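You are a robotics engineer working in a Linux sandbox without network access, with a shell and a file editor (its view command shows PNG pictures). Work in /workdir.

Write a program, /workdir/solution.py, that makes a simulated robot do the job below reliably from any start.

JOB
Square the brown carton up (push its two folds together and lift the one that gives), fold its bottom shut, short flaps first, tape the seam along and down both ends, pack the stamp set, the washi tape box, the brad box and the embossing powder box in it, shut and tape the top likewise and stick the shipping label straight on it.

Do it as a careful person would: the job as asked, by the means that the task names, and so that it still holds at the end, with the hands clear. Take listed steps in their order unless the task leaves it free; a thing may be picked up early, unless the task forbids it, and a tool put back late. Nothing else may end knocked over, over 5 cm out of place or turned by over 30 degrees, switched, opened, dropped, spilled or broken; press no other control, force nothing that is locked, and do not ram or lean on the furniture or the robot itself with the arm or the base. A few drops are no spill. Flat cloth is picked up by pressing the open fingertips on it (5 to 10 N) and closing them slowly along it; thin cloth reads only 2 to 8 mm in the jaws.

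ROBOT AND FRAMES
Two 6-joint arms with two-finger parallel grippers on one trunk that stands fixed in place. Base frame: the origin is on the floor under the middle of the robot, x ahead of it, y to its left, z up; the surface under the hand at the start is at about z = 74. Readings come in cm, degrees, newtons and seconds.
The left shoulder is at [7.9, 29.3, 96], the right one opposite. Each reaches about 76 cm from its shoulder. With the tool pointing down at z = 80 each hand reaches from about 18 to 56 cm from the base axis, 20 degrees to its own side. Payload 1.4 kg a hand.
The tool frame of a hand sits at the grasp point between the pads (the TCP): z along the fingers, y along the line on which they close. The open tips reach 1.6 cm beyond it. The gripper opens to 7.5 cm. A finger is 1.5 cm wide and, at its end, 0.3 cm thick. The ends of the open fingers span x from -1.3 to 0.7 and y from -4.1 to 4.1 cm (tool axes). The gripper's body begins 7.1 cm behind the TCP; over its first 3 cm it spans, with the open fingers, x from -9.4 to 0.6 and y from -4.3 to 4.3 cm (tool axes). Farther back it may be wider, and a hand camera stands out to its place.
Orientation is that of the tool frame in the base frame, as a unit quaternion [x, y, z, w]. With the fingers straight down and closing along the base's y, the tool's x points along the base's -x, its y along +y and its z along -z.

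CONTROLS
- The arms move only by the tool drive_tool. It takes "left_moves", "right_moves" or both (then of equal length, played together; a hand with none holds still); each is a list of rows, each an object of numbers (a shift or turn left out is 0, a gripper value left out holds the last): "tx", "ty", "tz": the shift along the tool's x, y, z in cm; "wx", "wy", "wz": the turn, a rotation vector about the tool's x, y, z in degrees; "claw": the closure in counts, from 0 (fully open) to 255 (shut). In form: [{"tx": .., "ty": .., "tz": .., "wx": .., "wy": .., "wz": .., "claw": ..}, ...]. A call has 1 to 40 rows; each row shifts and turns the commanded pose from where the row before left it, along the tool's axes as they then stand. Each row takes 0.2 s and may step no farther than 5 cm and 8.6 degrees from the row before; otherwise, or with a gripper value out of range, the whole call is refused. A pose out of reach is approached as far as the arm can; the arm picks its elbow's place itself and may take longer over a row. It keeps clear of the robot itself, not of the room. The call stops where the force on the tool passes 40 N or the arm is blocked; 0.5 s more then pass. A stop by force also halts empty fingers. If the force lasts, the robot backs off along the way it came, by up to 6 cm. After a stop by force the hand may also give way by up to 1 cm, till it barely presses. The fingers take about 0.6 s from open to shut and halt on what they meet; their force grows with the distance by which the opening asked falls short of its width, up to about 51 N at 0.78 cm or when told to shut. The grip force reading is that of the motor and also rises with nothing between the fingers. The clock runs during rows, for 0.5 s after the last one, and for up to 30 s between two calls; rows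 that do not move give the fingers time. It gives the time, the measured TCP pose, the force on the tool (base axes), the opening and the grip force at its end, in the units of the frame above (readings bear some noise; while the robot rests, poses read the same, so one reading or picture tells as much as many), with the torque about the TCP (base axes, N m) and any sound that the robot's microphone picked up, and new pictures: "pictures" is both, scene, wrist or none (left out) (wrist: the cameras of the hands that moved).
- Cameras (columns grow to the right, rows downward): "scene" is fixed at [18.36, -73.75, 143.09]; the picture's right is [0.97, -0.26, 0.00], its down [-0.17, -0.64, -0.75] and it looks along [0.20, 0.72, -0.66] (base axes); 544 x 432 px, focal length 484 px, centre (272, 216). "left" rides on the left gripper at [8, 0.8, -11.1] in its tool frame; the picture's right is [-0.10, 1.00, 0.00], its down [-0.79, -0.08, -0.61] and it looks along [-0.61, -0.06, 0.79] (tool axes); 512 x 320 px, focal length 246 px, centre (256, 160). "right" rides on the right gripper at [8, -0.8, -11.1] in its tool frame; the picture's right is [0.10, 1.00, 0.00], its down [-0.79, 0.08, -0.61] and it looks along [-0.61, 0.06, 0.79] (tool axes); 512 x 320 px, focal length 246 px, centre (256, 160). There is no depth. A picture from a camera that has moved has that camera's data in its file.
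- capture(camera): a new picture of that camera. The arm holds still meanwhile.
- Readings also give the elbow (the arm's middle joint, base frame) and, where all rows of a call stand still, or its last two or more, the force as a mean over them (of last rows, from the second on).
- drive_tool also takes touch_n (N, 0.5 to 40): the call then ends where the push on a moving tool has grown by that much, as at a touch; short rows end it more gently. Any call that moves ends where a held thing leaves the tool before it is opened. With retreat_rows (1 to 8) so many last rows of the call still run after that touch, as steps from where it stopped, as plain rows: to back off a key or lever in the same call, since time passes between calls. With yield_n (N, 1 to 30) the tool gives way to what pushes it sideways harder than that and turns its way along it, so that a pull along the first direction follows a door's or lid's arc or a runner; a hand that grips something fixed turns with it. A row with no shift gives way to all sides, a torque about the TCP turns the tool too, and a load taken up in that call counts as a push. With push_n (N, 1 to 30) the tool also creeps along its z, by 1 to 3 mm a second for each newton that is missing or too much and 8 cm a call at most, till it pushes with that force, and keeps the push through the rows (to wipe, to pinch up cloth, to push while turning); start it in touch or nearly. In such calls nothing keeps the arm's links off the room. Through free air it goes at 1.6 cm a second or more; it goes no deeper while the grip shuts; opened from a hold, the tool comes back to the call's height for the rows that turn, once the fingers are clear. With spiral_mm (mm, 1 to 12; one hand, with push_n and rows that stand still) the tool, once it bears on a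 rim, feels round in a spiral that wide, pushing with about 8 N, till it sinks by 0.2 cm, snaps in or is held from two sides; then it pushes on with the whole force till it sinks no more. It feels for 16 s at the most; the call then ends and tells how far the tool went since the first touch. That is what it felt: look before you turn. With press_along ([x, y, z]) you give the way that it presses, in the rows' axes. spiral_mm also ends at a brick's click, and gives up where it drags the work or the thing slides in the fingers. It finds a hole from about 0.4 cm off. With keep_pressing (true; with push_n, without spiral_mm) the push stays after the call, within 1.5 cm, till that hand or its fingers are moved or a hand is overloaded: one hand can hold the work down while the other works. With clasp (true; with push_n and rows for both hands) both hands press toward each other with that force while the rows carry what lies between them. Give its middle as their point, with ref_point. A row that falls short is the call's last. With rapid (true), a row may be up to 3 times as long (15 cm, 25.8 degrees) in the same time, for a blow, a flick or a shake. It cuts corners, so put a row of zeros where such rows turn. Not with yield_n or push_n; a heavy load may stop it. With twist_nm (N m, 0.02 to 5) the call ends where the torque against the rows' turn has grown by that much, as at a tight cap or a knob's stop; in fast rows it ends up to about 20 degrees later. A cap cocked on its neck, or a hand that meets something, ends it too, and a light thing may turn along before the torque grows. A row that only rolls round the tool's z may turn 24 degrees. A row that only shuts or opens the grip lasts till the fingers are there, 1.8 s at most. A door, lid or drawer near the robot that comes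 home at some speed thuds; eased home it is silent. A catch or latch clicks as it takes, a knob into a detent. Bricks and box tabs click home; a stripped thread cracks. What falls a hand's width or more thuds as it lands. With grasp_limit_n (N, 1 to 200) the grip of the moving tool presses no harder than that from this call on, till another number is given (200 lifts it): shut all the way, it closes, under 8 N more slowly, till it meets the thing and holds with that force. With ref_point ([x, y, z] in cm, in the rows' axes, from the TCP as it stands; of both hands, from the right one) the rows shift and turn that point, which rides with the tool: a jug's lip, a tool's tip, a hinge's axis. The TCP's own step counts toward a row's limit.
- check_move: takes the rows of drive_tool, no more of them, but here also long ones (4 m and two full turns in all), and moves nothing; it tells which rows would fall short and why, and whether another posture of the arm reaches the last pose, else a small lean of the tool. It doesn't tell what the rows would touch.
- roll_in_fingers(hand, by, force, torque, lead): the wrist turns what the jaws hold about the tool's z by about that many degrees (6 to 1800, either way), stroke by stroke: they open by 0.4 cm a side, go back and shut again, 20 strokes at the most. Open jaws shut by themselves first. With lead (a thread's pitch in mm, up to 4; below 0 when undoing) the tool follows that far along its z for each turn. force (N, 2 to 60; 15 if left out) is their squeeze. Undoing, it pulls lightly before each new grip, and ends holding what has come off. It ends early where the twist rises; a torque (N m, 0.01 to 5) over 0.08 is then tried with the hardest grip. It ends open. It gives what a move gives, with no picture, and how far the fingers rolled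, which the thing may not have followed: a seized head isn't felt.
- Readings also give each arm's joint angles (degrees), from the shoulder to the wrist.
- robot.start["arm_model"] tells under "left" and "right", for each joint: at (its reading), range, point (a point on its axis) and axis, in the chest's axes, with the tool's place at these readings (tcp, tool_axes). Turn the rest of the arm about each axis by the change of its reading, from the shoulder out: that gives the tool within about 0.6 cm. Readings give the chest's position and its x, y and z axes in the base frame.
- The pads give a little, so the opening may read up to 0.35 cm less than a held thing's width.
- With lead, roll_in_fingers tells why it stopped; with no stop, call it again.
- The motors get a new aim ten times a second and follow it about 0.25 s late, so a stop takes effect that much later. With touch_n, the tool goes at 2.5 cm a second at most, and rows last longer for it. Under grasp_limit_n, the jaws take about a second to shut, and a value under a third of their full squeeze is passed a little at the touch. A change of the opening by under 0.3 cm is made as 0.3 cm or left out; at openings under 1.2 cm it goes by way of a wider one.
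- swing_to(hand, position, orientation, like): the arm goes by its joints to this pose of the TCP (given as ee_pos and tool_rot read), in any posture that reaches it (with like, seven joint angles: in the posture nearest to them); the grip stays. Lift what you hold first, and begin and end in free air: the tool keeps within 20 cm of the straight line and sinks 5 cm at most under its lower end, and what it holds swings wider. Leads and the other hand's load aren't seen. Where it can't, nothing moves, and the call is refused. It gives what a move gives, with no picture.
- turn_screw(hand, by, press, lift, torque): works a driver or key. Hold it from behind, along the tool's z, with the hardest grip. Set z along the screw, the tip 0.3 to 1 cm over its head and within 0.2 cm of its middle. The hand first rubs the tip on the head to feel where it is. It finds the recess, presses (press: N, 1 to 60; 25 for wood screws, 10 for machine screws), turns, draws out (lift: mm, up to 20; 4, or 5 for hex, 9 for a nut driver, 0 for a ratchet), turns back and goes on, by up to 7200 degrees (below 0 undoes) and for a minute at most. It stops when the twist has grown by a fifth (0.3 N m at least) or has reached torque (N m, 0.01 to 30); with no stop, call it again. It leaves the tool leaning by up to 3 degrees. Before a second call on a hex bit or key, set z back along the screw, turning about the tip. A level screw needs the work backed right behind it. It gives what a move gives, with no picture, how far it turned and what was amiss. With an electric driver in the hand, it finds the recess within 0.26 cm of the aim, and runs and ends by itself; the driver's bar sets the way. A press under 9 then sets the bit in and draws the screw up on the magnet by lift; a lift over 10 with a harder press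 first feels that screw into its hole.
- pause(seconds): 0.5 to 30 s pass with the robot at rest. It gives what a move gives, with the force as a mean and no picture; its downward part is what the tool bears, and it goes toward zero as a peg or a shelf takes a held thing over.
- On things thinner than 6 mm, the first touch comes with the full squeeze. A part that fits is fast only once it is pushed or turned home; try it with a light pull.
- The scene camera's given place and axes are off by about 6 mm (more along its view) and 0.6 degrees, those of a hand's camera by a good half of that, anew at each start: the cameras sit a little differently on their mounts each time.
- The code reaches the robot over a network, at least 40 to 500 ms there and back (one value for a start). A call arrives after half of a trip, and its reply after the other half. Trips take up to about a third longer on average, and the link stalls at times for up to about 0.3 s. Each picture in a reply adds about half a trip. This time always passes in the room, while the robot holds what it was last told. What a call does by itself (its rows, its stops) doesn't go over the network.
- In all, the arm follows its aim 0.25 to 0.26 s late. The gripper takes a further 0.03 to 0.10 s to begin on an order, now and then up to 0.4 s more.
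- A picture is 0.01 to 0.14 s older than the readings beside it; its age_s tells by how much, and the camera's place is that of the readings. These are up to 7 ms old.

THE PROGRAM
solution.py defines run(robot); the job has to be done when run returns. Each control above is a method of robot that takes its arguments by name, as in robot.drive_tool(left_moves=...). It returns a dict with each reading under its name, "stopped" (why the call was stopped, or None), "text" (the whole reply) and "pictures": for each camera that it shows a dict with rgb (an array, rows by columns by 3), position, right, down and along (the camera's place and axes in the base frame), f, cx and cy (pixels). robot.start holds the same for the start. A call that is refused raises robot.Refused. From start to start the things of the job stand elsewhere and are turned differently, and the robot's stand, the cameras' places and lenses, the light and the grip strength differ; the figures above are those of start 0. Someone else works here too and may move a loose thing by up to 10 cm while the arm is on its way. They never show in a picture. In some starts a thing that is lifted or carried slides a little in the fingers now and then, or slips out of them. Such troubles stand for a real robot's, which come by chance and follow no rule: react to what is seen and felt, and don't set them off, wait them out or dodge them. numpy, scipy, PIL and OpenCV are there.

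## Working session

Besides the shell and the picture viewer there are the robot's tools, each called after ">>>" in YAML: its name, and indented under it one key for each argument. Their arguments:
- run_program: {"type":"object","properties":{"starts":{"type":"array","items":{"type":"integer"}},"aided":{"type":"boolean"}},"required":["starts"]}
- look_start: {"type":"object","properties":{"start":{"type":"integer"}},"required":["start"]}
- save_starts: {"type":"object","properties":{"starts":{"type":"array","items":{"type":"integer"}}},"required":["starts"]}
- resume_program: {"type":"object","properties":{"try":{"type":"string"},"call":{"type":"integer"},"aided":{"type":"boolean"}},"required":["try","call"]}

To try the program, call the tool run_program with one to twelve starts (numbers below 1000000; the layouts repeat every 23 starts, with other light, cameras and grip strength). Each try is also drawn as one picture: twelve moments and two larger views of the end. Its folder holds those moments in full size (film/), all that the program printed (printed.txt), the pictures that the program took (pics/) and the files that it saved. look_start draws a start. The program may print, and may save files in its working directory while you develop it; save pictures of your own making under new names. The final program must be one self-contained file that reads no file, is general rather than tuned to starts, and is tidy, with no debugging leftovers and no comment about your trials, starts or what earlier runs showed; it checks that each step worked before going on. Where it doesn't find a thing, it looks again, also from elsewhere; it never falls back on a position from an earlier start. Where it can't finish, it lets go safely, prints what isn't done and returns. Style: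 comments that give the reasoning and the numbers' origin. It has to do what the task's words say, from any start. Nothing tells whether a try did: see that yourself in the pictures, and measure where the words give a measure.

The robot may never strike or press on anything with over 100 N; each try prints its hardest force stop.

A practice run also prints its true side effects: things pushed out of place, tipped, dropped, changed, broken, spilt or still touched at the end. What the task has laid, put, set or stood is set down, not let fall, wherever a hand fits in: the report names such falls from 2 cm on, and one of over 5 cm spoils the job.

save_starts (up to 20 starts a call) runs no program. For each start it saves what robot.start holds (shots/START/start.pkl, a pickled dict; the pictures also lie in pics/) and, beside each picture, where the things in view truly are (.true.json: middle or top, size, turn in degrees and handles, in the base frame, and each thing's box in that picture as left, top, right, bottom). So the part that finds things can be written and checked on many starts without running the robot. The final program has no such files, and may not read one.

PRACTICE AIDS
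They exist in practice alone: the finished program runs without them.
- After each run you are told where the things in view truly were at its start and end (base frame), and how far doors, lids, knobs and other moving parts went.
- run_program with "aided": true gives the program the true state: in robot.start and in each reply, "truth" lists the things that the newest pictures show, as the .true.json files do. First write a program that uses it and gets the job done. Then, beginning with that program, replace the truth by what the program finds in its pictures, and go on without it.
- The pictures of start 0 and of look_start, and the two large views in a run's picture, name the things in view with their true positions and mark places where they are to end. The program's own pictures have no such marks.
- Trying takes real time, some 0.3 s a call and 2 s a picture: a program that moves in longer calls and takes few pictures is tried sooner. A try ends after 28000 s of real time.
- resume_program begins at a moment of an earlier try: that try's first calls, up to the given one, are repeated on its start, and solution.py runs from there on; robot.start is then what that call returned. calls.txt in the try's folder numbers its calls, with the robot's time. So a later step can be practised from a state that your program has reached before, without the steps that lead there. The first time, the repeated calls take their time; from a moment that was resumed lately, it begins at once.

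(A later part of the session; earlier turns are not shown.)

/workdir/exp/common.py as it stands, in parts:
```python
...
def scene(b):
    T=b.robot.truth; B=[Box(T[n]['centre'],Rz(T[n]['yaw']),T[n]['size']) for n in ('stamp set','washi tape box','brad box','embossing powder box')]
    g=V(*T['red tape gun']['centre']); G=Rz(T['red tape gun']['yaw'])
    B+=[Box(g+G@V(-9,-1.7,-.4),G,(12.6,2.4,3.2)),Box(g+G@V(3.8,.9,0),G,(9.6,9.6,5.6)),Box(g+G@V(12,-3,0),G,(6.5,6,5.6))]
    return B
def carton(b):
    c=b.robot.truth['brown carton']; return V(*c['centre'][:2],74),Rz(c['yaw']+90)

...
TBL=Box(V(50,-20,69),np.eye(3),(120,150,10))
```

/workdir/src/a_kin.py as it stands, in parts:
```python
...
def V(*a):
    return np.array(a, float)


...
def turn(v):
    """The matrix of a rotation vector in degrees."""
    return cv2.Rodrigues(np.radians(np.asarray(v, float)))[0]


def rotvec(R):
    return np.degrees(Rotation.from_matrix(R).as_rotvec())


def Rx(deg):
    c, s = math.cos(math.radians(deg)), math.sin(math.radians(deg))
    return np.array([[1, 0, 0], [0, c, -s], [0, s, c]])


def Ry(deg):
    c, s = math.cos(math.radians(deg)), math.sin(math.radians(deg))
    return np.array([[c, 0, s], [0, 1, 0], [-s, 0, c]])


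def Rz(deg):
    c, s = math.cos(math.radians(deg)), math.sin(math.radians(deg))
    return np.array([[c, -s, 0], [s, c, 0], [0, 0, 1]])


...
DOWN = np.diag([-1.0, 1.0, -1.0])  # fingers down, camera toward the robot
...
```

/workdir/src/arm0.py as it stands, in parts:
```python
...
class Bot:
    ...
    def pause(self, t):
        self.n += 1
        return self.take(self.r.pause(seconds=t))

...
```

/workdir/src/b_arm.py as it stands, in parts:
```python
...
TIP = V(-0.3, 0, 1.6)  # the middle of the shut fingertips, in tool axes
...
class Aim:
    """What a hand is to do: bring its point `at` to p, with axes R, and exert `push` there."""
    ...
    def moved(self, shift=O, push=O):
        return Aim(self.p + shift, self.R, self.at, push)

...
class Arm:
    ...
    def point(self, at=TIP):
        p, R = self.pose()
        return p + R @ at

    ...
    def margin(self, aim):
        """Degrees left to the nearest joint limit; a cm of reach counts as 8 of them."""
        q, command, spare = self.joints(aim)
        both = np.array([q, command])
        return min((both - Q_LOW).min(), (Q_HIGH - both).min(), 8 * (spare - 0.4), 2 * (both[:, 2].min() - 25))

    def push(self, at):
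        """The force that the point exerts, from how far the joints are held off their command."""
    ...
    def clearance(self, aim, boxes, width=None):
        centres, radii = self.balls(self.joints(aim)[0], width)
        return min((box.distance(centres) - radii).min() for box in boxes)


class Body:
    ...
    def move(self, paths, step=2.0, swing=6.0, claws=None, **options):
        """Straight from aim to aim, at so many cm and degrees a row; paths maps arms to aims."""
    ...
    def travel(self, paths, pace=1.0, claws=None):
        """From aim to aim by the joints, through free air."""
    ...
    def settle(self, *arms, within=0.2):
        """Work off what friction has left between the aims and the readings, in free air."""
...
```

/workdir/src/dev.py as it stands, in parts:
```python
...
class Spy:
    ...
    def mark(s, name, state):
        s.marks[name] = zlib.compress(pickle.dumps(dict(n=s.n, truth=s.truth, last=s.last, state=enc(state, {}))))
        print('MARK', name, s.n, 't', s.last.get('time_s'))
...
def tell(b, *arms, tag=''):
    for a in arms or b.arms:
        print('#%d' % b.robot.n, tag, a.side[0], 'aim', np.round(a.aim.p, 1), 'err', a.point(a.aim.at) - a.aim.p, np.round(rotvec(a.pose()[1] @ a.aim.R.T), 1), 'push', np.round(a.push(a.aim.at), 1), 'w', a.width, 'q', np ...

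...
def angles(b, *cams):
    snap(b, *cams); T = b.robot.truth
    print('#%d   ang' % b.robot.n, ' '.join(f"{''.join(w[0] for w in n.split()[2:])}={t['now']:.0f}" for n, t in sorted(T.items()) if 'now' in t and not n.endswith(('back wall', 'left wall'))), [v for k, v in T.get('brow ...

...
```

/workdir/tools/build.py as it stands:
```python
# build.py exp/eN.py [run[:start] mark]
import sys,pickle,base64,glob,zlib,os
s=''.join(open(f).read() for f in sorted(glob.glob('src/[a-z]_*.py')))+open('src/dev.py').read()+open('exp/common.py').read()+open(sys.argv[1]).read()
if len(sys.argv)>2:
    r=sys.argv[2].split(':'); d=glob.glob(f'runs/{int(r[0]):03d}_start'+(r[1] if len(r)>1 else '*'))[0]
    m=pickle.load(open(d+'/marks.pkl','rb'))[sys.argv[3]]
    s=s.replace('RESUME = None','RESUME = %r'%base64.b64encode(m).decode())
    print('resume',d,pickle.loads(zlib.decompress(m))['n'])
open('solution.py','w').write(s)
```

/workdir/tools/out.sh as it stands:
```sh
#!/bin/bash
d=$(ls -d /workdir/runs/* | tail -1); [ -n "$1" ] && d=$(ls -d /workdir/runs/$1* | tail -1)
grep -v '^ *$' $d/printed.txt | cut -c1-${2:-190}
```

```bash
cd /workdir && cat >> exp/common.py <<'E'
def hold(a,C,G,cfg,t=0,gap=0,F=0):
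    s,al,p0,up=cfg
    return Aim(C+G@Ry(t)@V(0,0,up)+G@V(0,a.sign*(10.35+gap),0),G@Ry(t-p0)@Rx(-a.sign*al)@Rz(a.sign*90*s)@DOWN,V(.6 if s>0 else -1.1,0,1.6),-a.sign*F*G[:,1])
def pickcfg(a,keys,B):
    best=[]
    for s,als in ((1,(30,40,50)),(-1,(56,64))):
        for al in als:
            for p0 in range(-60,80,5):
                cfg=(s,al,p0,0); aims=[hold(a,C,G,cfg,t,gap) for C,G,t,gap in keys]
                m=min(a.margin(x) for x in aims)
                if m>0: c=min(a.clearance(x,B,7.5) for x in aims); best.append((min(m,12)/4+min(c,2.5),cfg,m,c))
    best=max(best); print(a.side,best); return best[1]
def turn90(b,C,G,C1,G1,sg=1):
    L,R=b.arms; B=scene(b)+[TBL]; zt=74+15.5
    keys=[(C,G,0,2.5),(C,G,0,0),(V(*C1[:2],zt),G1,sg*45,0),(C1,G1,sg*90,0),(C1,G1,sg*90,2.5)]
    cfg={a:pickcfg(a,keys,B) for a in b.arms}
    def H(C,G,t=0,gap=0,F=0): return {a:hold(a,C,G,cfg[a],sg*t,gap,F) for a in b.arms}
    b.travel(H(C+7*Z,G,0,4),claws={L:7.5,R:7.5})
    b.move(H(C,G,0,2)); b.settle(L,R); angles(b,'scene')
    b.move(H(C,G),step=.7); b.move(H(C,G,0,0,4),step=.5); tell(b); angles(b,'left','right')
    b.move(H(C+3*Z,G,0,0,4),step=1)
    for t in (15,45,70):
        k=min(1,t/45); b.move(H(V(*(C+k*(C1-C))[:2],zt),G@turn(k*rotvec(G.T@G1)),t,0,4),step=1.2,swing=4); angles(b,'scene')
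    b.move(H(C1+1.5*Z,G1,90,0,4),step=1,swing=4); tell(b); angles(b,'scene')
    b.move(H(C1-.2*Z,G1,90,0,4),step=.5)
    b.move(H(C1-.2*Z,G1,90,0,0),step=.7); b.move(H(C1,G1,90,2.5,0),step=.7); angles(b,'scene')
    b.move(H(C1+6*Z,G1,90,4,0))
E
cat > exp/e11.py <<'E'
def main(b):
    L,R=b.arms
    C,G=carton(b); C=C+7.35*Z
    b.move({L:L.aim.moved(4*Y+9*Z),R:R.aim.moved(-7*Y)})
    turn90(b,C,G,V(36,-12,85.9),Rz(-5))
    b.robot.mark('up',b)
E
python tools/build.py exp/e11.py 23 square && python tools/dry.py 13 | grep -v ang | cut -c1-150| head -20
```

```text
resume runs/023_start13 24
left (5.5, (-1, 56, 45, 0), np.float64(13.90558625774321), np.float64(2.5127018952189015))
right (np.float64(4.714901403394162), (1, 30, 70, 0), np.float64(10.86550143987084), np.float64(1.9985260434264518))
#33  l aim [37.  -3.6 81.4] err [-0.48 -2.08  1.81] [-3.8 -1.5 -3.6] push [-1.1  2.7  1. ] w 7.5 q [ 48  31 147 -74  74 -53]
#33  r aim [ 38.  -24.2  81.4] err [-1.66  1.7  -0.19] [2.7 2.2 4.1] push [ 0.2 -0.8  0.1] w 7.5 q [-17  46 155 -74  37  76]
#43  l aim [36.9 -1.7 87.4] err [ 0.04 -1.04  0.59] [-3.2 -0.2 -0.4] push [-0.2 -0.6 -0.7] w 7.5 q [ 27  49  76  60  20 -50]
#43  r aim [ 35.1 -22.3  87.4] err [0.09 1.18 0.45] [ 2.3  0.7 -0.2] push [ 0.5 -0.6  0.8] w 7.5 q [-8 34 97 78 60 84]
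!! margin right 0.6 [-15.  31.  89.  87.  66.  77.]
MARK up 49 t 32.1
                                                                                                                                                      
```

>>> resume_program:
  try: "023_start13"
  call: 24
  aided: true

```text
start 13: the program ran to its end; ended at 62 s after 22 calls; force stops 0; side effects: none; picture: runs/024_start13/film.png
truly, at the start (base frame, cm): brown carton middle [36.8, -6.3, 74.2], turned -91.0 degrees; stamp set middle [31.6, 10.8, 75.5], turned -42.0 degrees; brown carton inside top [32.6, -6.2, 81.3], turned -91.0 degrees; washi tape box middle [28.4, 20.3, 75.9], turned 1.0 degrees; brad box middle [46.5, 8.0, 75.2], turned 86.0 degrees; embossing powder box middle [46.3, 18.0, 75.7], turned 12.0 degrees; shipping label middle [56.2, 17.2, 81.5], turned -87.0 degrees; brown carton left bottom flap middle [28.9, -3.1, 74.8], turned to 0.0 degrees (shut 90.0, open 0.0); brown carton front bottom flap middle [28.4, -6.1, 74.2], turned to 0.0 degrees (shut 90.0, open 0.0); brown carton back bottom flap middle [28.1, -20.1, 75.1], turned to 0.0 degrees (shut 90.0, open 0.0); brown carton left wall middle [36.9, -3.3, 74.8], turned to 2.0 degrees (shut 90.0, open 0.0); brown carton right bottom flap middle [28.4, -23.1, 74.4], turned to -0.0 degrees (shut 90.0, open 0.0); brown carton back wall middle [36.5, -20.3, 75.1], turned to 178.0 degrees (shut 90.0, open 0.0); brown carton right wall middle [36.4, -23.3, 74.4], turned to 2.0 degrees (shut 90.0, open 0.0); brown carton left top flap middle [44.9, -3.5, 74.8], turned to 0.0 degrees (shut 90.0, open 0.0); brown carton front top flap middle [45.2, -6.5, 74.2], turned to 0.0 degrees (shut 90.0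, open 0.0)
truly, at the end (base frame, cm): brown carton middle [35.1, -7.2, 74.2], turned -94.0 degrees; brown carton inside top [30.9, -6.9, 81.3], turned -94.0 degrees; shipping label middle [56.2, 17.2, 81.5], turned -87.0 degrees; brown carton left wall middle [35.5, -0.9, 80.3], turned to 56.9 degrees (shut 90.0, open 0.0); brown carton right wall middle [34.2, -21.1, 80.1], turned to 56.9 degrees (shut 90.0, open 0.0); brown carton back wall middle [34.6, -14.8, 86.3], turned to 123.1 degrees (shut 90.0, open 0.0); brown carton left top flap middle [43.5, -1.5, 80.3], turned to 1.4 degrees (shut 90.0, open 0.0); brown carton right top flap middle [42.2, -21.6, 80.1], turned to -0.0 degrees (shut 90.0, open 0.0); brown carton back top flap middle [43.0, -15.3, 86.3], turned to -0.4 degrees (shut 90.0, open 0.0); brown carton left bottom flap middle [27.6, -0.3, 80.3], turned to 0.0 degrees (shut 90.0, open 0.0); brown carton right bottom flap middle [26.2, -20.6, 80.1], turned to -0.0 degrees (shut 90.0, open 0.0); brown carton back bottom flap middle [26.3, -14.3, 86.3], turned to 0.0 degrees (shut 90.0, open 0.0); brown carton front top flap middle [43.5, -7.7, 74.2], turned to 0.1 degrees (shut 90.0, open 0.0); red tape gun middle [42.4, -41.9, 76.9], turned 10.0 degrees; brown carton front bottom flap middle [26.8, -6.6, 74.2], turned to 0.0 degrees (shut 90.0, open 0.0); label feeder middle [58.8, 17.3, 77.7], turned -87.0 degrees
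truly, parts that move: brown carton left bottom flap turns from 90 (shut) to 0 (open) degrees: 0 at the start, 0 to 0 on the way, 0 at the end; brown carton front bottom flap turns from 90 (shut) to 0 (open) degrees: 0 at the start, 0 to 0 on the way, 0 at the end; brown carton back bottom flap turns from 90 (shut) to 0 (open) degrees: 0 at the start, 0 to 0 on the way, 0 at the end; brown carton left wall turns from 90 (shut) to 0 (open) degrees: 2 at the start, 2 to 135 on the way, 56.9 at the end; brown carton right bottom flap turns from 90 (shut) to 0 (open) degrees: -0 at the start, -0 to -0 on the way, -0 at the end; brown carton back wall turns from 90 (shut) to 0 (open) degrees: 178 at the start, 45 to 178 on the way, 123.1 at the end; brown carton right wall turns from 90 (shut) to 0 (open) degrees: 2 at the start, 2 to 135 on the way, 56.9 at the end; brown carton left top flap turns from 90 (shut) to 0 (open) degrees: 0 at the start, 0 to 2.5 on the way, 1.4 at the end
32 149 -72  76 -54]
#30  r aim [ 38.  -24.2  81.4] err [-0.29  0.22 -0.11] [0.8 0.8 0.1] push [-0.5  3.5 -0.3] w 7.46 q [-18  46 154 -76  40  76]
#32   ang bbf=0 btf=-0 fbf=0 ftf=0 lbf=0 ltf=1 rbf=-0 rtf=-0 rw=89 [[37.7, -13.4, 74.2], -85.0, 0]
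#35   ang bbf=0 btf=-0 fbf=0 ftf=0 lbf=0 ltf=1 rbf=-0 rtf=-0 rw=81 [[37.0, -10.8, 74.2], -85.0, 0]
#37   ang bbf=0 btf=-0 fbf=0 ftf=0 lbf=0 ltf=1 rbf=-0 rtf=-0 rw=79 [[35.2, -8.0, 74.2], -93.0, 0]
#39   ang bbf=0 btf=-0 fbf=0 ftf=0 lbf=0 ltf=1 rbf=-0 rtf=-0 rw=72 [[35.2, -8.0, 74.2], -93.0, 0]
#40  l aim [36.9 -1.7 87.4] err [-0.17 -1.04  0.69] [-2.6 -0.7 -0.5] push [-0.1  0.3  0.3] w 7.5 q [ 27  48  77  59  21 -50]
#40  r aim [ 35.1 -22.3  87.4] err [0.1  1.37 1.05] [ 3.1 -0.3 -0.3] push [ 0.  -0.6 -0.2] w 7.46 q [-8 32 98 78 59 84]
#41   ang bbf=0 btf=-0 fbf=0 ftf=0 lbf=0 ltf=1 rbf=-0 rtf=-0 rw=58 [[35.2, -7.9, 74.2], -93.0, 0]
#45   ang bbf=0 btf=-0 fbf=0 ftf=0 lbf=0 ltf=1 rbf=-0 rtf=-0 rw=43 [[35.1, -7.2, 74.2], -94.0, 0]
MARK up 46 t 61.9
```

```bash
cd /workdir && tools/out.sh; cat tools/mont.py; ls runs/024*/pics | grep png | tr '\n' ' '; python tools/mont.py v/a.png 0.7 4 runs/024*/pics/*scene.png
```

```text
left (5.5, (-1, 56, 45, 0), np.float64(13.90558625774321), np.float64(2.5127018952189015))
right (np.float64(4.714901403394162), (1, 30, 70, 0), np.float64(10.86550143987084), np.float64(1.9985260434264518))
#28   ang bbf=0 btf=-0 fbf=0 ftf=0 lbf=0 ltf=1 rbf=-0 rtf=-0 rw=84 [[37.5, -13.9, 74.2], -87.0, 0]
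#30  l aim [37.  -3.6 81.4] err [ 0.06 -0.16  0.23] [-0.7 -0.3 -0.3] push [ 0.6 -4.2 -0.8] w 7.5 q [ 47  32 149 -72  76 -54]
#30  r aim [ 38.  -24.2  81.4] err [-0.29  0.22 -0.11] [0.8 0.8 0.1] push [-0.5  3.5 -0.3] w 7.46 q [-18  46 154 -76  40  76]
#32   ang bbf=0 btf=-0 fbf=0 ftf=0 lbf=0 ltf=1 rbf=-0 rtf=-0 rw=89 [[37.7, -13.4, 74.2], -85.0, 0]
#35   ang bbf=0 btf=-0 fbf=0 ftf=0 lbf=0 ltf=1 rbf=-0 rtf=-0 rw=81 [[37.0, -10.8, 74.2], -85.0, 0]
#37   ang bbf=0 btf=-0 fbf=0 ftf=0 lbf=0 ltf=1 rbf=-0 rtf=-0 rw=79 [[35.2, -8.0, 74.2], -93.0, 0]
#39   ang bbf=0 btf=-0 fbf=0 ftf=0 lbf=0 ltf=1 rbf=-0 rtf=-0 rw=72 [[35.2, -8.0, 74.2], -93.0, 0]
#40  l aim [36.9 -1.7 87.4] err [-0.17 -1.04  0.69] [-2.6 -0.7 -0.5] push [-0.1  0.3  0.3] w 7.5 q [ 27  48  77  59  21 -50]
#40  r aim [ 35.1 -22.3  87.4] err [0.1  1.37 1.05] [ 3.1 -0.3 -0.3] push [ 0.  -0.6 -0.2] w 7.46 q [-8 32 98 78 59 84]
#41   ang bbf=0 btf=-0 fbf=0 ftf=0 lbf=0 ltf=1 rbf=-0 rtf=-0 rw=58 [[35.2, -7.9, 74.2], -93.0, 0]
#45   ang bbf=0 btf=-0 fbf=0 ftf=0 lbf=0 ltf=1 rbf=-0 rtf=-0 rw=43 [[35.1, -7.2, 74.2], -94.0, 0]
MARK up 46 t 61.9
import sys, cv2, numpy as np
# mont.py out scale cols files...
out=sys.argv[1]; s=float(sys.argv[2]); cols=int(sys.argv[3]); fs=sys.argv[4:]
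ims=[cv2.imread(f) for f in fs]
ims=[cv2.resize(i,None,fx=s,fy=s,interpolation=cv2.INTER_CUBIC if s>1 else cv2.INTER_AREA) for i in ims]
h=max(i.shape[0] for i in ims); w=max(i.shape[1] for i in ims)
rows=(len(ims)+cols-1)//cols
M=np.zeros((rows*h,cols*w,3),np.uint8)
for k,i in enumerate(ims):
    r,c=divmod(k,cols); M[r*h:r*h+i.shape[0],c*w:c*w+i.shape[1]]=i
    t='/'.join(fs[k].split('/')[-3:]).replace('pics/','').replace('.png','')
    cv2.putText(M,t[-34:],(c*w+3,r*h+12),0,0.42,(0,255,255),1)
cv2.imwrite(out,M)
031_right.png 036_scene.png 039_left.png 040_right.png 044_scene.png 046_scene.png 048_scene.png 050_scene.png 054_scene.png 
```

View /workdir/v/a.png

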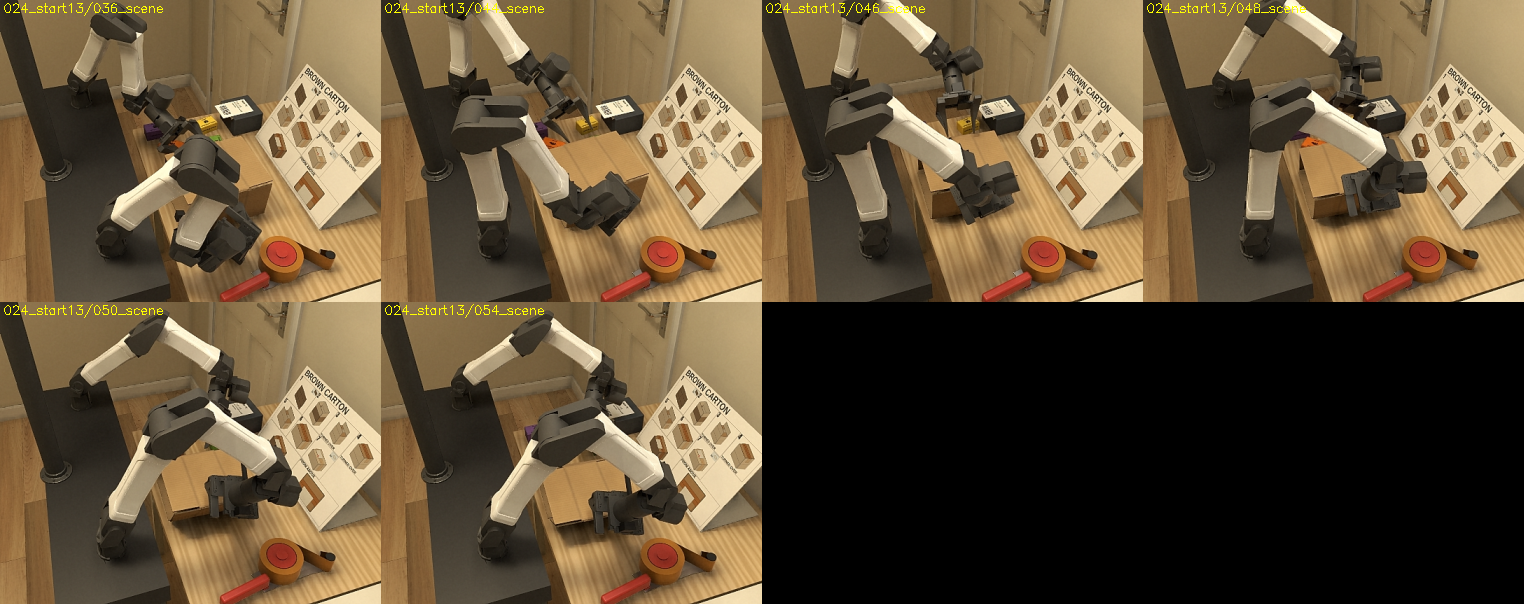

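```bash
cd /workdir && cat > exp/e11.py <<'E'
def main(b):
    L,R=b.arms
    C,G=carton(b); C=C+7.35*Z
    b.move({L:L.aim.moved(4*Y+9*Z),R:R.aim.moved(-7*Y)})
    cfg={L:(-1,56,45,0),R:(1,30,70,0)}
    def H(C,G,t=0,gap=0,F=0): return {a:hold(a,C,G,cfg[a],t,gap,F) for a in b.arms}
    b.travel(H(C+7*Z,G,0,4),claws={L:7.5,R:7.5})
    b.move(H(C,G,0,2)); b.settle(L,R)
    b.move(H(C,G),step=.7); b.move(H(C,G,0,0,4),step=.5); tell(b); angles(b,'left','right')
    b.robot.mark('clamped',b)
    for z in (.7,1.5,2.5):
        b.move(H(C+z*Z,G,0,0,4),step=1); tell(b); angles(b,'right')
    b.move(H(C+2.5*Z,G,0,0,8),step=1); 
    for z in (3.5,4.5):
        b.move(H(C+z*Z,G,0,0,8),step=1); tell(b); angles(b,'right','left')
E
python tools/build.py exp/e11.py 23 square
```

```text
resume runs/023_start13 24
```

>>> resume_program:
  try: "023_start13"
  call: 24
  aided: true

```text
start 13: the program ran to its end; ended at 53 s after 20 calls; force stops 0; side effects: order box right is still touched; order box back is still touched; order box left is still touched; picture: runs/025_start13/film.png
truly, at the start (base frame, cm): brown carton middle [36.8, -6.3, 74.2], turned -91.0 degrees; stamp set middle [31.6, 10.8, 75.5], turned -42.0 degrees; brown carton inside top [32.6, -6.2, 81.3], turned -91.0 degrees; washi tape box middle [28.4, 20.3, 75.9], turned 1.0 degrees; brad box middle [46.5, 8.0, 75.2], turned 86.0 degrees; embossing powder box middle [46.3, 18.0, 75.7], turned 12.0 degrees; shipping label middle [56.2, 17.2, 81.5], turned -87.0 degrees; brown carton left bottom flap middle [28.9, -3.1, 74.8], turned to 0.0 degrees (shut 90.0, open 0.0); brown carton front bottom flap middle [28.4, -6.1, 74.2], turned to 0.0 degrees (shut 90.0, open 0.0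); brown carton back bottom flap middle [28.1, -20.1, 75.1], turned to 0.0 degrees (shut 90.0, open 0.0); brown carton left wall middle [36.9, -3.3, 74.8], turned to 2.0 degrees (shut 90.0, open 0.0); brown carton right bottom flap middle [28.4, -23.1, 74.4], turned to -0.0 degrees (shut 90.0, open 0.0); brown carton back wall middle [36.5, -20.3, 75.1], turned to 178.0 degrees (shut 90.0, open 0.0); brown carton right wall middle [36.4, -23.3, 74.4], turned to 2.0 degrees (shut 90.0, open 0.0); brown carton left top flap middle [44.9, -3.5, 74.8], turned to 0.0 degrees (shut 90.0, open 0.0); brown carton front top flap middle [45.2, -6.5, 74.2], turned to 0.0 degrees (shut 90.0, open 0.0)
truly, at the end (base frame, cm): brown carton middle [37.8, -12.6, 74.8], turned -80.0 degrees; washi tape box middle [28.4, 20.3, 75.9], turned 1.0 degrees; embossing powder box middle [46.3, 18.0, 75.7], turned 12.0 degrees; shipping label middle [56.2, 17.2, 81.5], turned -87.0 degrees; brown carton right wall middle [39.7, -23.2, 82.6], turned to 81.0 degrees (shut 90.0, open 0.0); brown carton left wall middle [36.0, -3.2, 81.4], turned to 81.0 degrees (shut 90.0, open 0.0); brown carton right bottom flap middle [31.9, -24.6, 82.6], turned to -0.0 degrees (shut 90.0, open 0.0); brown carton left top flap middle [43.9, -1.8, 81.3], turned to 1.3 degrees (shut 90.0, open 0.0); brown carton left bottom flap middle [28.2, -4.6, 81.4], turned to 0.0 degrees (shut 90.0, open 0.0); brown carton right top flap middle [47.6, -21.7, 82.6], turned to -0.0 degrees (shut 90.0, open 0.0); brown carton back wall middle [38.0, -13.8, 89.1], turned to 99.0 degrees (shut 90.0, open 0.0); brown carton back bottom flap middle [29.8, -15.3, 89.1], turned to 0.0 degrees (shut 90.0, open 0.0); brown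 carton back top flap middle [46.2, -12.3, 89.2], turned to -0.4 degrees (shut 90.0, open 0.0); brown carton front top flap middle [46.0, -11.0, 74.8], turned to 0.0 degrees (shut 90.0, open 0.0); brown carton front bottom flap middle [29.5, -14.1, 74.8], turned to 0.0 degrees (shut 90.0, open 0.0); red tape gun middle [42.4, -41.9, 76.9], turned 10.0 degrees
truly, parts that move: brown carton left bottom flap turns from 90 (shut) to 0 (open) degrees: 0 at the start, 0 to 0 on the way, 0 at the end; brown carton front bottom flap turns from 90 (shut) to 0 (open) degrees: 0 at the start, 0 to 0 on the way, 0 at the end; brown carton back bottom flap turns from 90 (shut) to 0 (open) degrees: 0 at the start, 0 to 0 on the way, 0 at the end; brown carton left wall turns from 90 (shut) to 0 (open) degrees: 2 at the start, 2 to 89.5 on the way, 81 at the end; brown carton right bottom flap turns from 90 (shut) to 0 (open) degrees: -0 at the start, -0 to -0 on the way, -0 at the end; brown carton back wall turns from 90 (shut) to 0 (open) degrees: 178 at the start, 90.5 to 178 on the way, 99 at the end; brown carton right wall turns from 90 (shut) to 0 (open) degrees: 2 at the start, 2 to 89.5 on the way, 81 at the end; brown carton left top flap turns from 90 (shut) to 0 (open) degrees: 0 at the start, 0 to 1.4 on the way, 1.3 at the end
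 -0.1 -0.3] push [-1.2 -1.9  1.1] w 7.5 q [ 47  24 149 -64  76 -54]
#36  r aim [ 38.  -24.2  83.8] err [-0.09  0.11  0.14] [0.9 0.4 0.3] push [ 0.4  4.1 -0.6] w 7.46 q [-19  37 156 -69  40  76]
#37   ang bbf=0 btf=-0 fbf=0 ftf=0 lbf=0 ltf=1 rbf=-0 rtf=-0 rw=89 [[37.6, -13.4, 74.2], -85.0, 0]
#39  l aim [37.  -3.6 84.8] err [-0.07 -0.31  0.18] [-0.5  0.  -0.7] push [ 0.  -6.8  0.6] w 7.5 q [ 47  21 148 -61  76 -54]
#39  r aim [ 38.  -24.2  84.8] err [-0.13  0.37  0.2 ] [ 0.7 -0.3  0.5] push [-2.8  5.9 -1.2] w 7.48 q [-18  34 157 -67  40  77]
#41   ang bbf=0 btf=-0 fbf=0 ftf=0 lbf=0 ltf=1 rbf=-0 rtf=-0 rw=85 [[37.3, -12.8, 74.3], -82.0, 1]
#42  l aim [37.  -3.6 85.8] err [-0.26 -0.43  0.22] [-0.7  0.1 -1.1] push [ 0.7 -7.1 -0.1] w 7.5 q [ 47  18 148 -58  76 -54]
#42  r aim [ 38.  -24.2  85.8] err [-0.11  0.37  0.25] [ 0.7 -0.4  0.6] push [-2.5  6.  -1. ] w 7.48 q [-18  30 157 -64  40  77]
#44   ang bbf=0 btf=-0 fbf=0 ftf=0 lbf=0 ltf=1 rbf=-0 rtf=-0 rw=81 [[37.8, -12.6, 74.8], -80.0, 4]
```

```bash
cd /workdir && tools/out.sh; python tools/mont.py v/a.png 0.75 4 $(ls runs/025*/pics/*.png | tail -8)
```

```text
#29  l aim [37.  -3.6 81.4] err [ 0.01 -0.1   0.05] [-0.3 -0.2 -0.4] push [ 0.3 -3.9 -0.4] w 7.5 q [ 47  32 149 -72  76 -54]
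#29  r aim [ 38.  -24.2  81.4] err [-0.46  0.27 -0.22] [1.2 1.3 0.3] push [ 0.4  4.1 -0.5] w 7.46 q [-19  46 154 -76  40  76]
#31   ang bbf=0 btf=-0 fbf=0 ftf=0 lbf=0 ltf=1 rbf=-0 rtf=-0 rw=89 [[37.7, -13.3, 74.2], -85.0, 0]
MARK clamped 31 t 43.0
#32  l aim [37.  -3.6 82. ] err [ 0.09 -0.16  0.16] [-0.5 -0.3 -0.2] push [-0.2 -3.3  0. ] w 7.5 q [ 47  30 149 -70  76 -54]
#32  r aim [ 38.  -24.2  82. ] err [-0.26  0.19 -0.06] [1.1 0.9 0.3] push [ 0.4  4.  -0.4] w 7.46 q [-19  44 155 -74  40  76]
#33   ang bbf=0 btf=-0 fbf=0 ftf=0 lbf=0 ltf=1 rbf=-0 rtf=-0 rw=89 [[37.7, -13.4, 74.2], -85.0, 0]
#34  l aim [37.  -3.6 82.8] err [ 0.11 -0.25  0.15] [-0.5 -0.2 -0.3] push [-0.9 -2.2  0.8] w 7.5 q [ 47  27 149 -68  76 -54]
#34  r aim [ 38.  -24.2  82.8] err [-0.07  0.11  0.02] [0.9 0.5 0.3] push [ 0.1  3.9 -0.6] w 7.46 q [-19  41 155 -72  40  76]
#35   ang bbf=0 btf=-0 fbf=0 ftf=0 lbf=0 ltf=1 rbf=-0 rtf=-0 rw=89 [[37.6, -13.5, 74.2], -85.0, 0]
#36  l aim [37.  -3.6 83.8] err [ 0.06 -0.23  0.05] [-0.4 -0.1 -0.3] push [-1.2 -1.9  1.1] w 7.5 q [ 47  24 149 -64  76 -54]
#36  r aim [ 38.  -24.2  83.8] err [-0.09  0.11  0.14] [0.9 0.4 0.3] push [ 0.4  4.1 -0.6] w 7.46 q [-19  37 156 -69  40  76]
#37   ang bbf=0 btf=-0 fbf=0 ftf=0 lbf=0 ltf=1 rbf=-0 rtf=-0 rw=89 [[37.6, -13.4, 74.2], -85.0, 0]
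#39  l aim [37.  -3.6 84.8] err [-0.07 -0.31  0.18] [-0.5  0.  -0.7] push [ 0.  -6.8  0.6] w 7.5 q [ 47  21 148 -61  76 -54]
#39  r aim [ 38.  -24.2  84.8] err [-0.13  0.37  0.2 ] [ 0.7 -0.3  0.5] push [-2.8  5.9 -1.2] w 7.48 q [-18  34 157 -67  40  77]
#41   ang bbf=0 btf=-0 fbf=0 ftf=0 lbf=0 ltf=1 rbf=-0 rtf=-0 rw=85 [[37.3, -12.8, 74.3], -82.0, 1]
#42  l aim [37.  -3.6 85.8] err [-0.26 -0.43  0.22] [-0.7  0.1 -1.1] push [ 0.7 -7.1 -0.1] w 7.5 q [ 47  18 148 -58  76 -54]
#42  r aim [ 38.  -24.2  85.8] err [-0.11  0.37  0.25] [ 0.7 -0.4  0.6] push [-2.5  6.  -1. ] w 7.48 q [-18  30 157 -64  40  77]
#44   ang bbf=0 btf=-0 fbf=0 ftf=0 lbf=0 ltf=1 rbf=-0 rtf=-0 rw=81 [[37.8, -12.6, 74.8], -80.0, 4]
```

View /workdir/v/a.png

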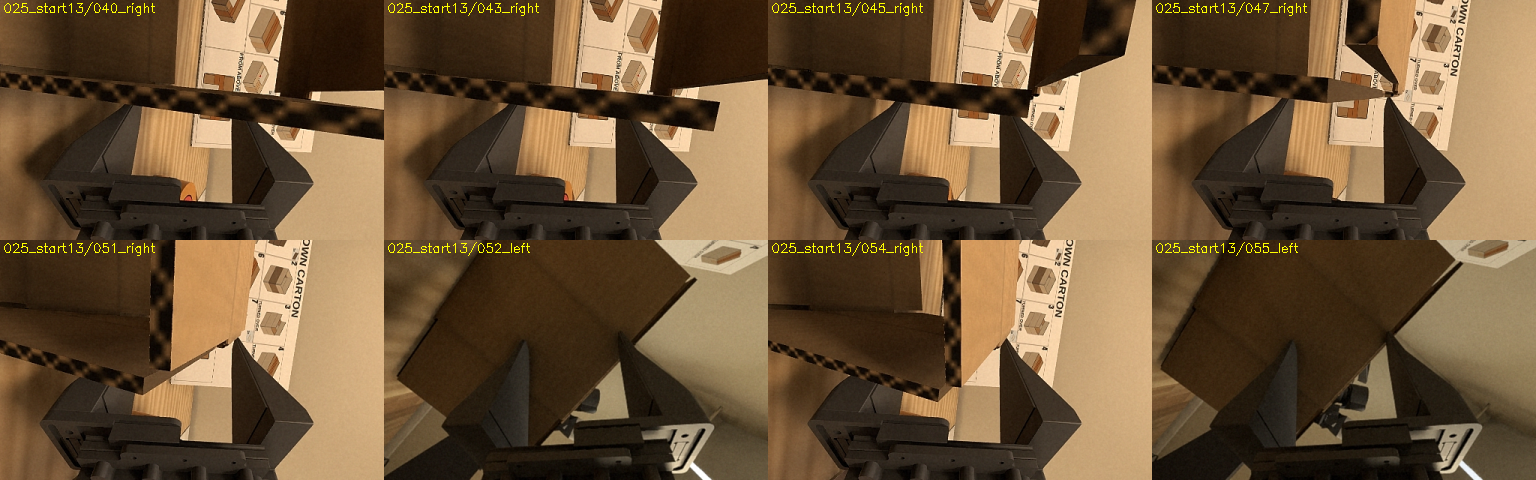

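```bash
cd /workdir && cat > exp/e11.py <<'E'
def main(b):
    L,R=b.arms
    C,G=carton(b); C=C+7.35*Z
    b.move({L:L.aim.moved(4*Y+9*Z),R:R.aim.moved(-7*Y)})
    P=V(36,-31,74)
    for name,Rt,at in (('air',DOWN,TIP+3*Z),('up',DOWN,TIP),('side',Rx(25)@DOWN,TIP),('front',Ry(-25)@DOWN,V(.6,0,1.6))):
        a=Aim(P,Rt,at); F=0 if name=='air' else 12
        b.move({R:a.moved(2*Z)},claws={R:0}); b.move({R:[a.moved(O,-2*Z*(F>0)),a.moved(O,-F*Z)]},step=.5)
        for dx in (6,-4):
            b.move({R:a.moved(dx*X,-F*Z)},step=.5); print(name,dx,R.push(at),R.point(at)-R.aim.p,b.robot.last['right_contact_force'])
        b.move({R:[a.moved(-4*X),a.moved(3*Z)]})
    # drag the carton by its roof
    a=Aim(C+G@V(0,-9,7.35),DOWN)
    b.move({R:[Aim(V(36,-31,93),DOWN),a.moved(3*Z)]}); b.move({R:[a.moved(O,-Z),a.moved(O,-4*Z)]},step=.5); angles(b,'right')
    b.move({R:a.moved(3*X,-4*Z)},step=.5); tell(b,R); angles(b,'right')
E
python tools/build.py exp/e11.py 23 square
```

```text
resume runs/023_start13 24
```

>>> resume_program:
  try: "023_start13"
  call: 24
  aided: true

```text
start 13: the program ran to its end; ended at 102 s after 26 calls; force stops 0; side effects: order box back is still touched; picture: runs/026_start13/film.png
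truly, at the start (base frame, cm): brown carton middle [36.8, -6.3, 74.2], turned -91.0 degrees; stamp set middle [31.6, 10.8, 75.5], turned -42.0 degrees; brown carton inside top [32.6, -6.2, 81.3], turned -91.0 degrees; washi tape box middle [28.4, 20.3, 75.9], turned 1.0 degrees; brad box middle [46.5, 8.0, 75.2], turned 86.0 degrees; embossing powder box middle [46.3, 18.0, 75.7], turned 12.0 degrees; shipping label middle [56.2, 17.2, 81.5], turned -87.0 degrees; brown carton left bottom flap middle [28.9, -3.1, 74.8], turned to 0.0 degrees (shut 90.0, open 0.0); brown carton front bottom flap middle [28.4, -6.1, 74.2], turned to 0.0 degrees (shut 90.0, open 0.0); brown carton back bottom flap middle [28.1, -20.1, 75.1], turned to 0.0 degrees (shut 90.0, open 0.0); brown carton left wall middle [36.9, -3.3, 74.8], turned to 2.0 degrees (shut 90.0, open 0.0); brown carton right bottom flap middle [28.4, -23.1, 74.4], turned to -0.0 degrees (shut 90.0, open 0.0); brown carton back wall middle [36.5, -20.3, 75.1], turned to 178.0 degrees (shut 90.0, open 0.0); brown carton right wall middle [36.4, -23.3, 74.4], turned to 2.0 degrees (shut 90.0, open 0.0); brown carton left top flap middle [44.9, -3.5, 74.8], turned to 0.0 degrees (shut 90.0, open 0.0); brown carton front top flap middle [45.2, -6.5, 74.2], turned to 0.0 degrees (shut 90.0, open 0.0)
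truly, at the end (base frame, cm): brown carton middle [38.1, -13.9, 74.4], turned -84.0 degrees; stamp set middle [31.6, 10.8, 75.5], turned -42.0 degrees; brad box middle [46.5, 8.0, 75.2], turned 86.0 degrees; embossing powder box middle [46.3, 18.0, 75.7], turned 12.0 degrees; shipping label middle [56.2, 17.2, 81.5], turned -87.0 degrees; brown carton back wall middle [38.8, -15.4, 88.6], turned to 96.4 degrees (shut 90.0, open 0.0); brown carton left wall middle [37.4, -4.5, 81.5], turned to 83.6 degrees (shut 90.0, open 0.0); brown carton right wall middle [39.4, -24.8, 81.5], turned to 83.6 degrees (shut 90.0, open 0.0); brown carton left top flap middle [45.4, -3.9, 81.2], turned to 1.4 degrees (shut 90.0, open 0.0); brown carton back top flap middle [47.1, -14.6, 88.3], turned to -0.4 degrees (shut 90.0, open 0.0); brown carton back bottom flap middle [30.4, -16.2, 89.0], turned to 0.0 degrees (shut 90.0, open 0.0); brown carton left bottom flap middle [29.5, -5.3, 81.9], turned to 0.0 degrees (shut 90.0, open 0.0); brown carton right top flap middle [47.3, -24.0, 81.2], turned to -0.0 degrees (shut 90.0, open 0.0); brown carton right bottom flap middle [31.4, -25.6, 81.8], turned to -0.0 degrees (shut 90.0, open 0.0); brown carton front bottom flap middle [29.7, -14.7, 74.7], turned to 0.0 degrees (shut 90.0, open 0.0); red tape gun middle [43.5, -42.6, 76.9], turned -5.0 degrees
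truly, parts that move: brown carton left bottom flap turns from 90 (shut) to 0 (open) degrees: 0 at the start, 0 to 0 on the way, 0 at the end; brown carton front bottom flap turns from 90 (shut) to 0 (open) degrees: 0 at the start, 0 to 0 on the way, 0 at the end; brown carton back bottom flap turns from 90 (shut) to 0 (open) degrees: 0 at the start, 0 to 0 on the way, 0 at the end; brown carton left wall turns from 90 (shut) to 0 (open) degrees: 2 at the start, 2 to 84.5 on the way, 83.6 at the end; brown carton right bottom flap turns from 90 (shut) to 0 (open) degrees: -0 at the start, -0 to -0 on the way, -0 at the end; brown carton back wall turns from 90 (shut) to 0 (open) degrees: 178 at the start, 95.5 to 178 on the way, 96.4 at the end; brown carton right wall turns from 90 (shut) to 0 (open) degrees: 2 at the start, 2 to 84.5 on the way, 83.6 at the end; brown carton left top flap turns from 90 (shut) to 0 (open) degrees: 0 at the start, 0 to 1.4 on the way, 1.4 at the end
air 6 [-0.16 -0.05 -0.63] [0.01 0.03 0.23] [-3.1, -0.3, 0.7]
air -4 [ 0.1  -0.18  0.7 ] [-0.1   0.12 -0.1 ] [2.7, 0.7, -0.9]
up 6 [ 4.53 -0.14 -9.39] [-5.93  0.15 -0.46] [-8.6, -0.5, 11.8]
up -4 [-2.74 -0.12 -7.38] [ 3.64  0.02 -0.26] [4.7, 0.7, 8.1]
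side 6 [ 3.3   0.65 -9.52] [-3.47 -0.34 -0.37] [-9.5, 1.7, 12.1]
side -4 [-5.65 -3.34 -4.86] [ 5.94 -0.41 -0.08] [7.6, 3.6, 8.3]
front 6 [  6.05  -0.06 -25.59] [-6.79  0.12 -0.39] [-8.9, -0.4, 27.2]
front -4 [-4.96 -0.08  1.07] [ 0.99  0.07 -0.35] [3.9, 0.7, 3.1]
#48   ang bbf=0 btf=-0 fbf=0 ftf=0 lbf=0 ltf=1 rbf=-0 rtf=-0 rw=84 [[37.5, -13.9, 74.2], -87.0, 0]
#49  r aim [ 41.  -22.9  88.7] err [-1.01 -0.23 -0.2 ] [-0.7  2.3 -0.1] push [ 1.1  0.3 -3. ] w 0.0 q [10 37 74 77 91  8]
#50   ang bbf=0 btf=-0 fbf=0 ftf=0 lbf=0 ltf=1 rbf=-0 rtf=-0 rw=84 [[38.1, -13.9, 74.4], -84.0, 2]
```

```bash
cd /workdir && cat > exp/e11.py <<'E'
def main(b):
    L,R=b.arms
    C,G=carton(b); C=C+7.35*Z
    b.move({L:L.aim.moved(4*Y+9*Z),R:R.aim.moved(-7*Y)})
    cfg={L:(-1,56,45,0),R:(1,48,60,0)}
    def H(C,G,t=0,gap=0,F=0): return {a:hold(a,C,G,cfg[a],t,gap,F) for a in b.arms}
    b.travel(H(C+7*Z,G,0,4),claws={L:6,R:6})
    C=C-1.5*Z
    b.move(H(C,G,0,2)); b.settle(L,R)
    b.move(H(C,G),step=.7); b.move(H(C,G,0,0,5),step=.5);b.move(H(C,G,0,0,14),step=.5); tell(b); angles(b,'left')
    b.robot.mark('clamped',b)
    b.move(H(C+3*Z,G,0,0,14),step=3); tell(b)
    for i in range(4): angles(b,'left'); b.robot.pause(seconds=1)
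E
python tools/build.py exp/e11.py 23 square
```

```text
resume runs/023_start13 24
```

>>> resume_program:
  try: "023_start13"
  call: 24
  aided: true

```text
start 13: the program ran to its end; ended at 58 s after 19 calls; force stops 0; side effects: order box right is still touched; order box left is still touched; picture: runs/027_start13/film.png
truly, at the start (base frame, cm): brown carton middle [36.8, -6.3, 74.2], turned -91.0 degrees; stamp set middle [31.6, 10.8, 75.5], turned -42.0 degrees; brown carton inside top [32.6, -6.2, 81.3], turned -91.0 degrees; washi tape box middle [28.4, 20.3, 75.9], turned 1.0 degrees; brad box middle [46.5, 8.0, 75.2], turned 86.0 degrees; embossing powder box middle [46.3, 18.0, 75.7], turned 12.0 degrees; shipping label middle [56.2, 17.2, 81.5], turned -87.0 degrees; brown carton left bottom flap middle [28.9, -3.1, 74.8], turned to 0.0 degrees (shut 90.0, open 0.0); brown carton front bottom flap middle [28.4, -6.1, 74.2], turned to 0.0 degrees (shut 90.0, open 0.0); brown carton back bottom flap middle [28.1, -20.1, 75.1], turned to 0.0 degrees (shut 90.0, open 0.0); brown carton left wall middle [36.9, -3.3, 74.8], turned to 2.0 degrees (shut 90.0, open 0.0); brown carton right bottom flap middle [28.4, -23.1, 74.4], turned to -0.0 degrees (shut 90.0, open 0.0); brown carton back wall middle [36.5, -20.3, 75.1], turned to 178.0 degrees (shut 90.0, open 0.0); brown carton right wall middle [36.4, -23.3, 74.4], turned to 2.0 degrees (shut 90.0, open 0.0); brown carton left top flap middle [44.9, -3.5, 74.8], turned to 0.0 degrees (shut 90.0, open 0.0); brown carton front top flap middle [45.2, -6.5, 74.2], turned to 0.0 degrees (shut 90.0, open 0.0)
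truly, at the end (base frame, cm): brown carton middle [37.5, -13.6, 74.2], turned -86.0 degrees; washi tape box middle [28.4, 20.3, 75.9], turned 1.0 degrees; embossing powder box middle [46.3, 18.0, 75.7], turned 12.0 degrees; shipping label middle [56.2, 17.2, 81.5], turned -87.0 degrees; brown carton left wall middle [36.7, -3.4, 81.4], turned to 90.4 degrees (shut 90.0, open 0.0); brown carton right wall middle [38.2, -23.7, 81.4], turned to 90.4 degrees (shut 90.0, open 0.0); brown carton left top flap middle [44.7, -2.9, 81.4], turned to 1.4 degrees (shut 90.0, open 0.0); brown carton right top flap middle [46.2, -23.1, 81.4], turned to -0.0 degrees (shut 90.0, open 0.0); brown carton right bottom flap middle [30.2, -24.3, 81.4], turned to -0.0 degrees (shut 90.0, open 0.0); brown carton left bottom flap middle [28.7, -4.0, 81.4], turned to 0.0 degrees (shut 90.0, open 0.0); brown carton back wall middle [37.5, -13.5, 88.5], turned to 89.6 degrees (shut 90.0, open 0.0); brown carton back top flap middle [45.8, -12.9, 88.6], turned to -0.4 degrees (shut 90.0, open 0.0); brown carton back bottom flap middle [29.1, -14.1, 88.5], turned to 0.0 degrees (shut 90.0, open 0.0); brown carton front bottom flap middle [29.1, -14.3, 74.2], turned to 0.0 degrees (shut 90.0, open 0.0); red tape gun middle [42.8, -41.8, 76.9], turned 10.0 degrees; label feeder middle [58.8, 17.3, 77.7], turned -87.0 degrees
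truly, parts that move: brown carton left bottom flap turns from 90 (shut) to 0 (open) degrees: 0 at the start, 0 to 0 on the way, 0 at the end; brown carton front bottom flap turns from 90 (shut) to 0 (open) degrees: 0 at the start, 0 to 0 on the way, 0 at the end; brown carton back bottom flap turns from 90 (shut) to 0 (open) degrees: 0 at the start, 0 to 0 on the way, 0 at the end; brown carton left wall turns from 90 (shut) to 0 (open) degrees: 2 at the start, 2 to 90.4 on the way, 90.4 at the end; brown carton right bottom flap turns from 90 (shut) to 0 (open) degrees: -0 at the start, -0 to -0 on the way, -0 at the end; brown carton back wall turns from 90 (shut) to 0 (open) degrees: 178 at the start, 89.6 to 178 on the way, 89.6 at the end; brown carton right wall turns from 90 (shut) to 0 (open) degrees: 2 at the start, 2 to 90.4 on the way, 90.4 at the end; brown carton left top flap turns from 90 (shut) to 0 (open) degrees: 0 at the start, 0 to 1.4 on the way, 1.4 at the end
rr [ 0.08 -0.32  0.39] [-0.6 -0.6 -0.5] push [  0.3 -13.    0.3] w 6.05 q [ 48  36 148 -76  76 -54]
#33  r aim [ 38.  -24.2  79.8] err [-0.25  0.39  0.18] [1.2 0.8 0.5] push [-2.  12.1 -0.5] w 6.01 q [-21  45 135 -26  24  57]
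#34   ang bbf=0 btf=-0 fbf=0 ftf=0 lbf=0 ltf=1 rbf=-0 rtf=-0 rw=90 [[37.5, -13.4, 74.2], -86.0, 0]
MARK clamped 34 t 48.4
#35  l aim [37.  -3.6 82.8] err [ 0.12 -0.51  0.45] [-1.1 -0.8 -0.6] push [ -1.  -11.2   0.9] w 6.05 q [ 48  27 148 -68  76 -54]
#35  r aim [ 38.  -24.2  82.8] err [0.   0.2  0.36] [ 0.7 -0.5  0.2] push [-3.4 12.4 -1.4] w 6.03 q [-21  37 136 -21  24  57]
#36   ang bbf=0 btf=-0 fbf=0 ftf=0 lbf=0 ltf=1 rbf=-0 rtf=-0 rw=90 [[37.5, -13.7, 74.2], -86.0, 0]
#38   ang bbf=0 btf=-0 fbf=0 ftf=0 lbf=0 ltf=1 rbf=-0 rtf=-0 rw=90 [[37.5, -13.7, 74.2], -86.0, 0]
#40   ang bbf=0 btf=-0 fbf=0 ftf=0 lbf=0 ltf=1 rbf=-0 rtf=-0 rw=90 [[37.5, -13.6, 74.2], -86.0, 0]
#42   ang bbf=0 btf=-0 fbf=0 ftf=0 lbf=0 ltf=1 rbf=-0 rtf=-0 rw=90 [[37.5, -13.6, 74.2], -86.0, 0]
```

```bash
cd /workdir && ls runs/027*/pics/*.png runs/027*/film; python tools/mont.py v/a.png 1 3 $(ls runs/027*/pics/*left.png | tail -5 | head -2) $(ls runs/027*/film/* | sed -n '9,10p;11p;13p')
```

```text
runs/027_start13/pics/032_right.png
runs/027_start13/pics/044_left.png
runs/027_start13/pics/046_left.png
runs/027_start13/pics/049_left.png
runs/027_start13/pics/051_left.png
runs/027_start13/pics/054_left.png

runs/027_start13/film:
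00_32s.png
01_32s.png
02_39s.png
03_39s.png
04_45s.png
05_45s.png
06_50s.png
07_50s.png
08_56s.png
09_56s.png
10_58s.png
11_58s.png
```

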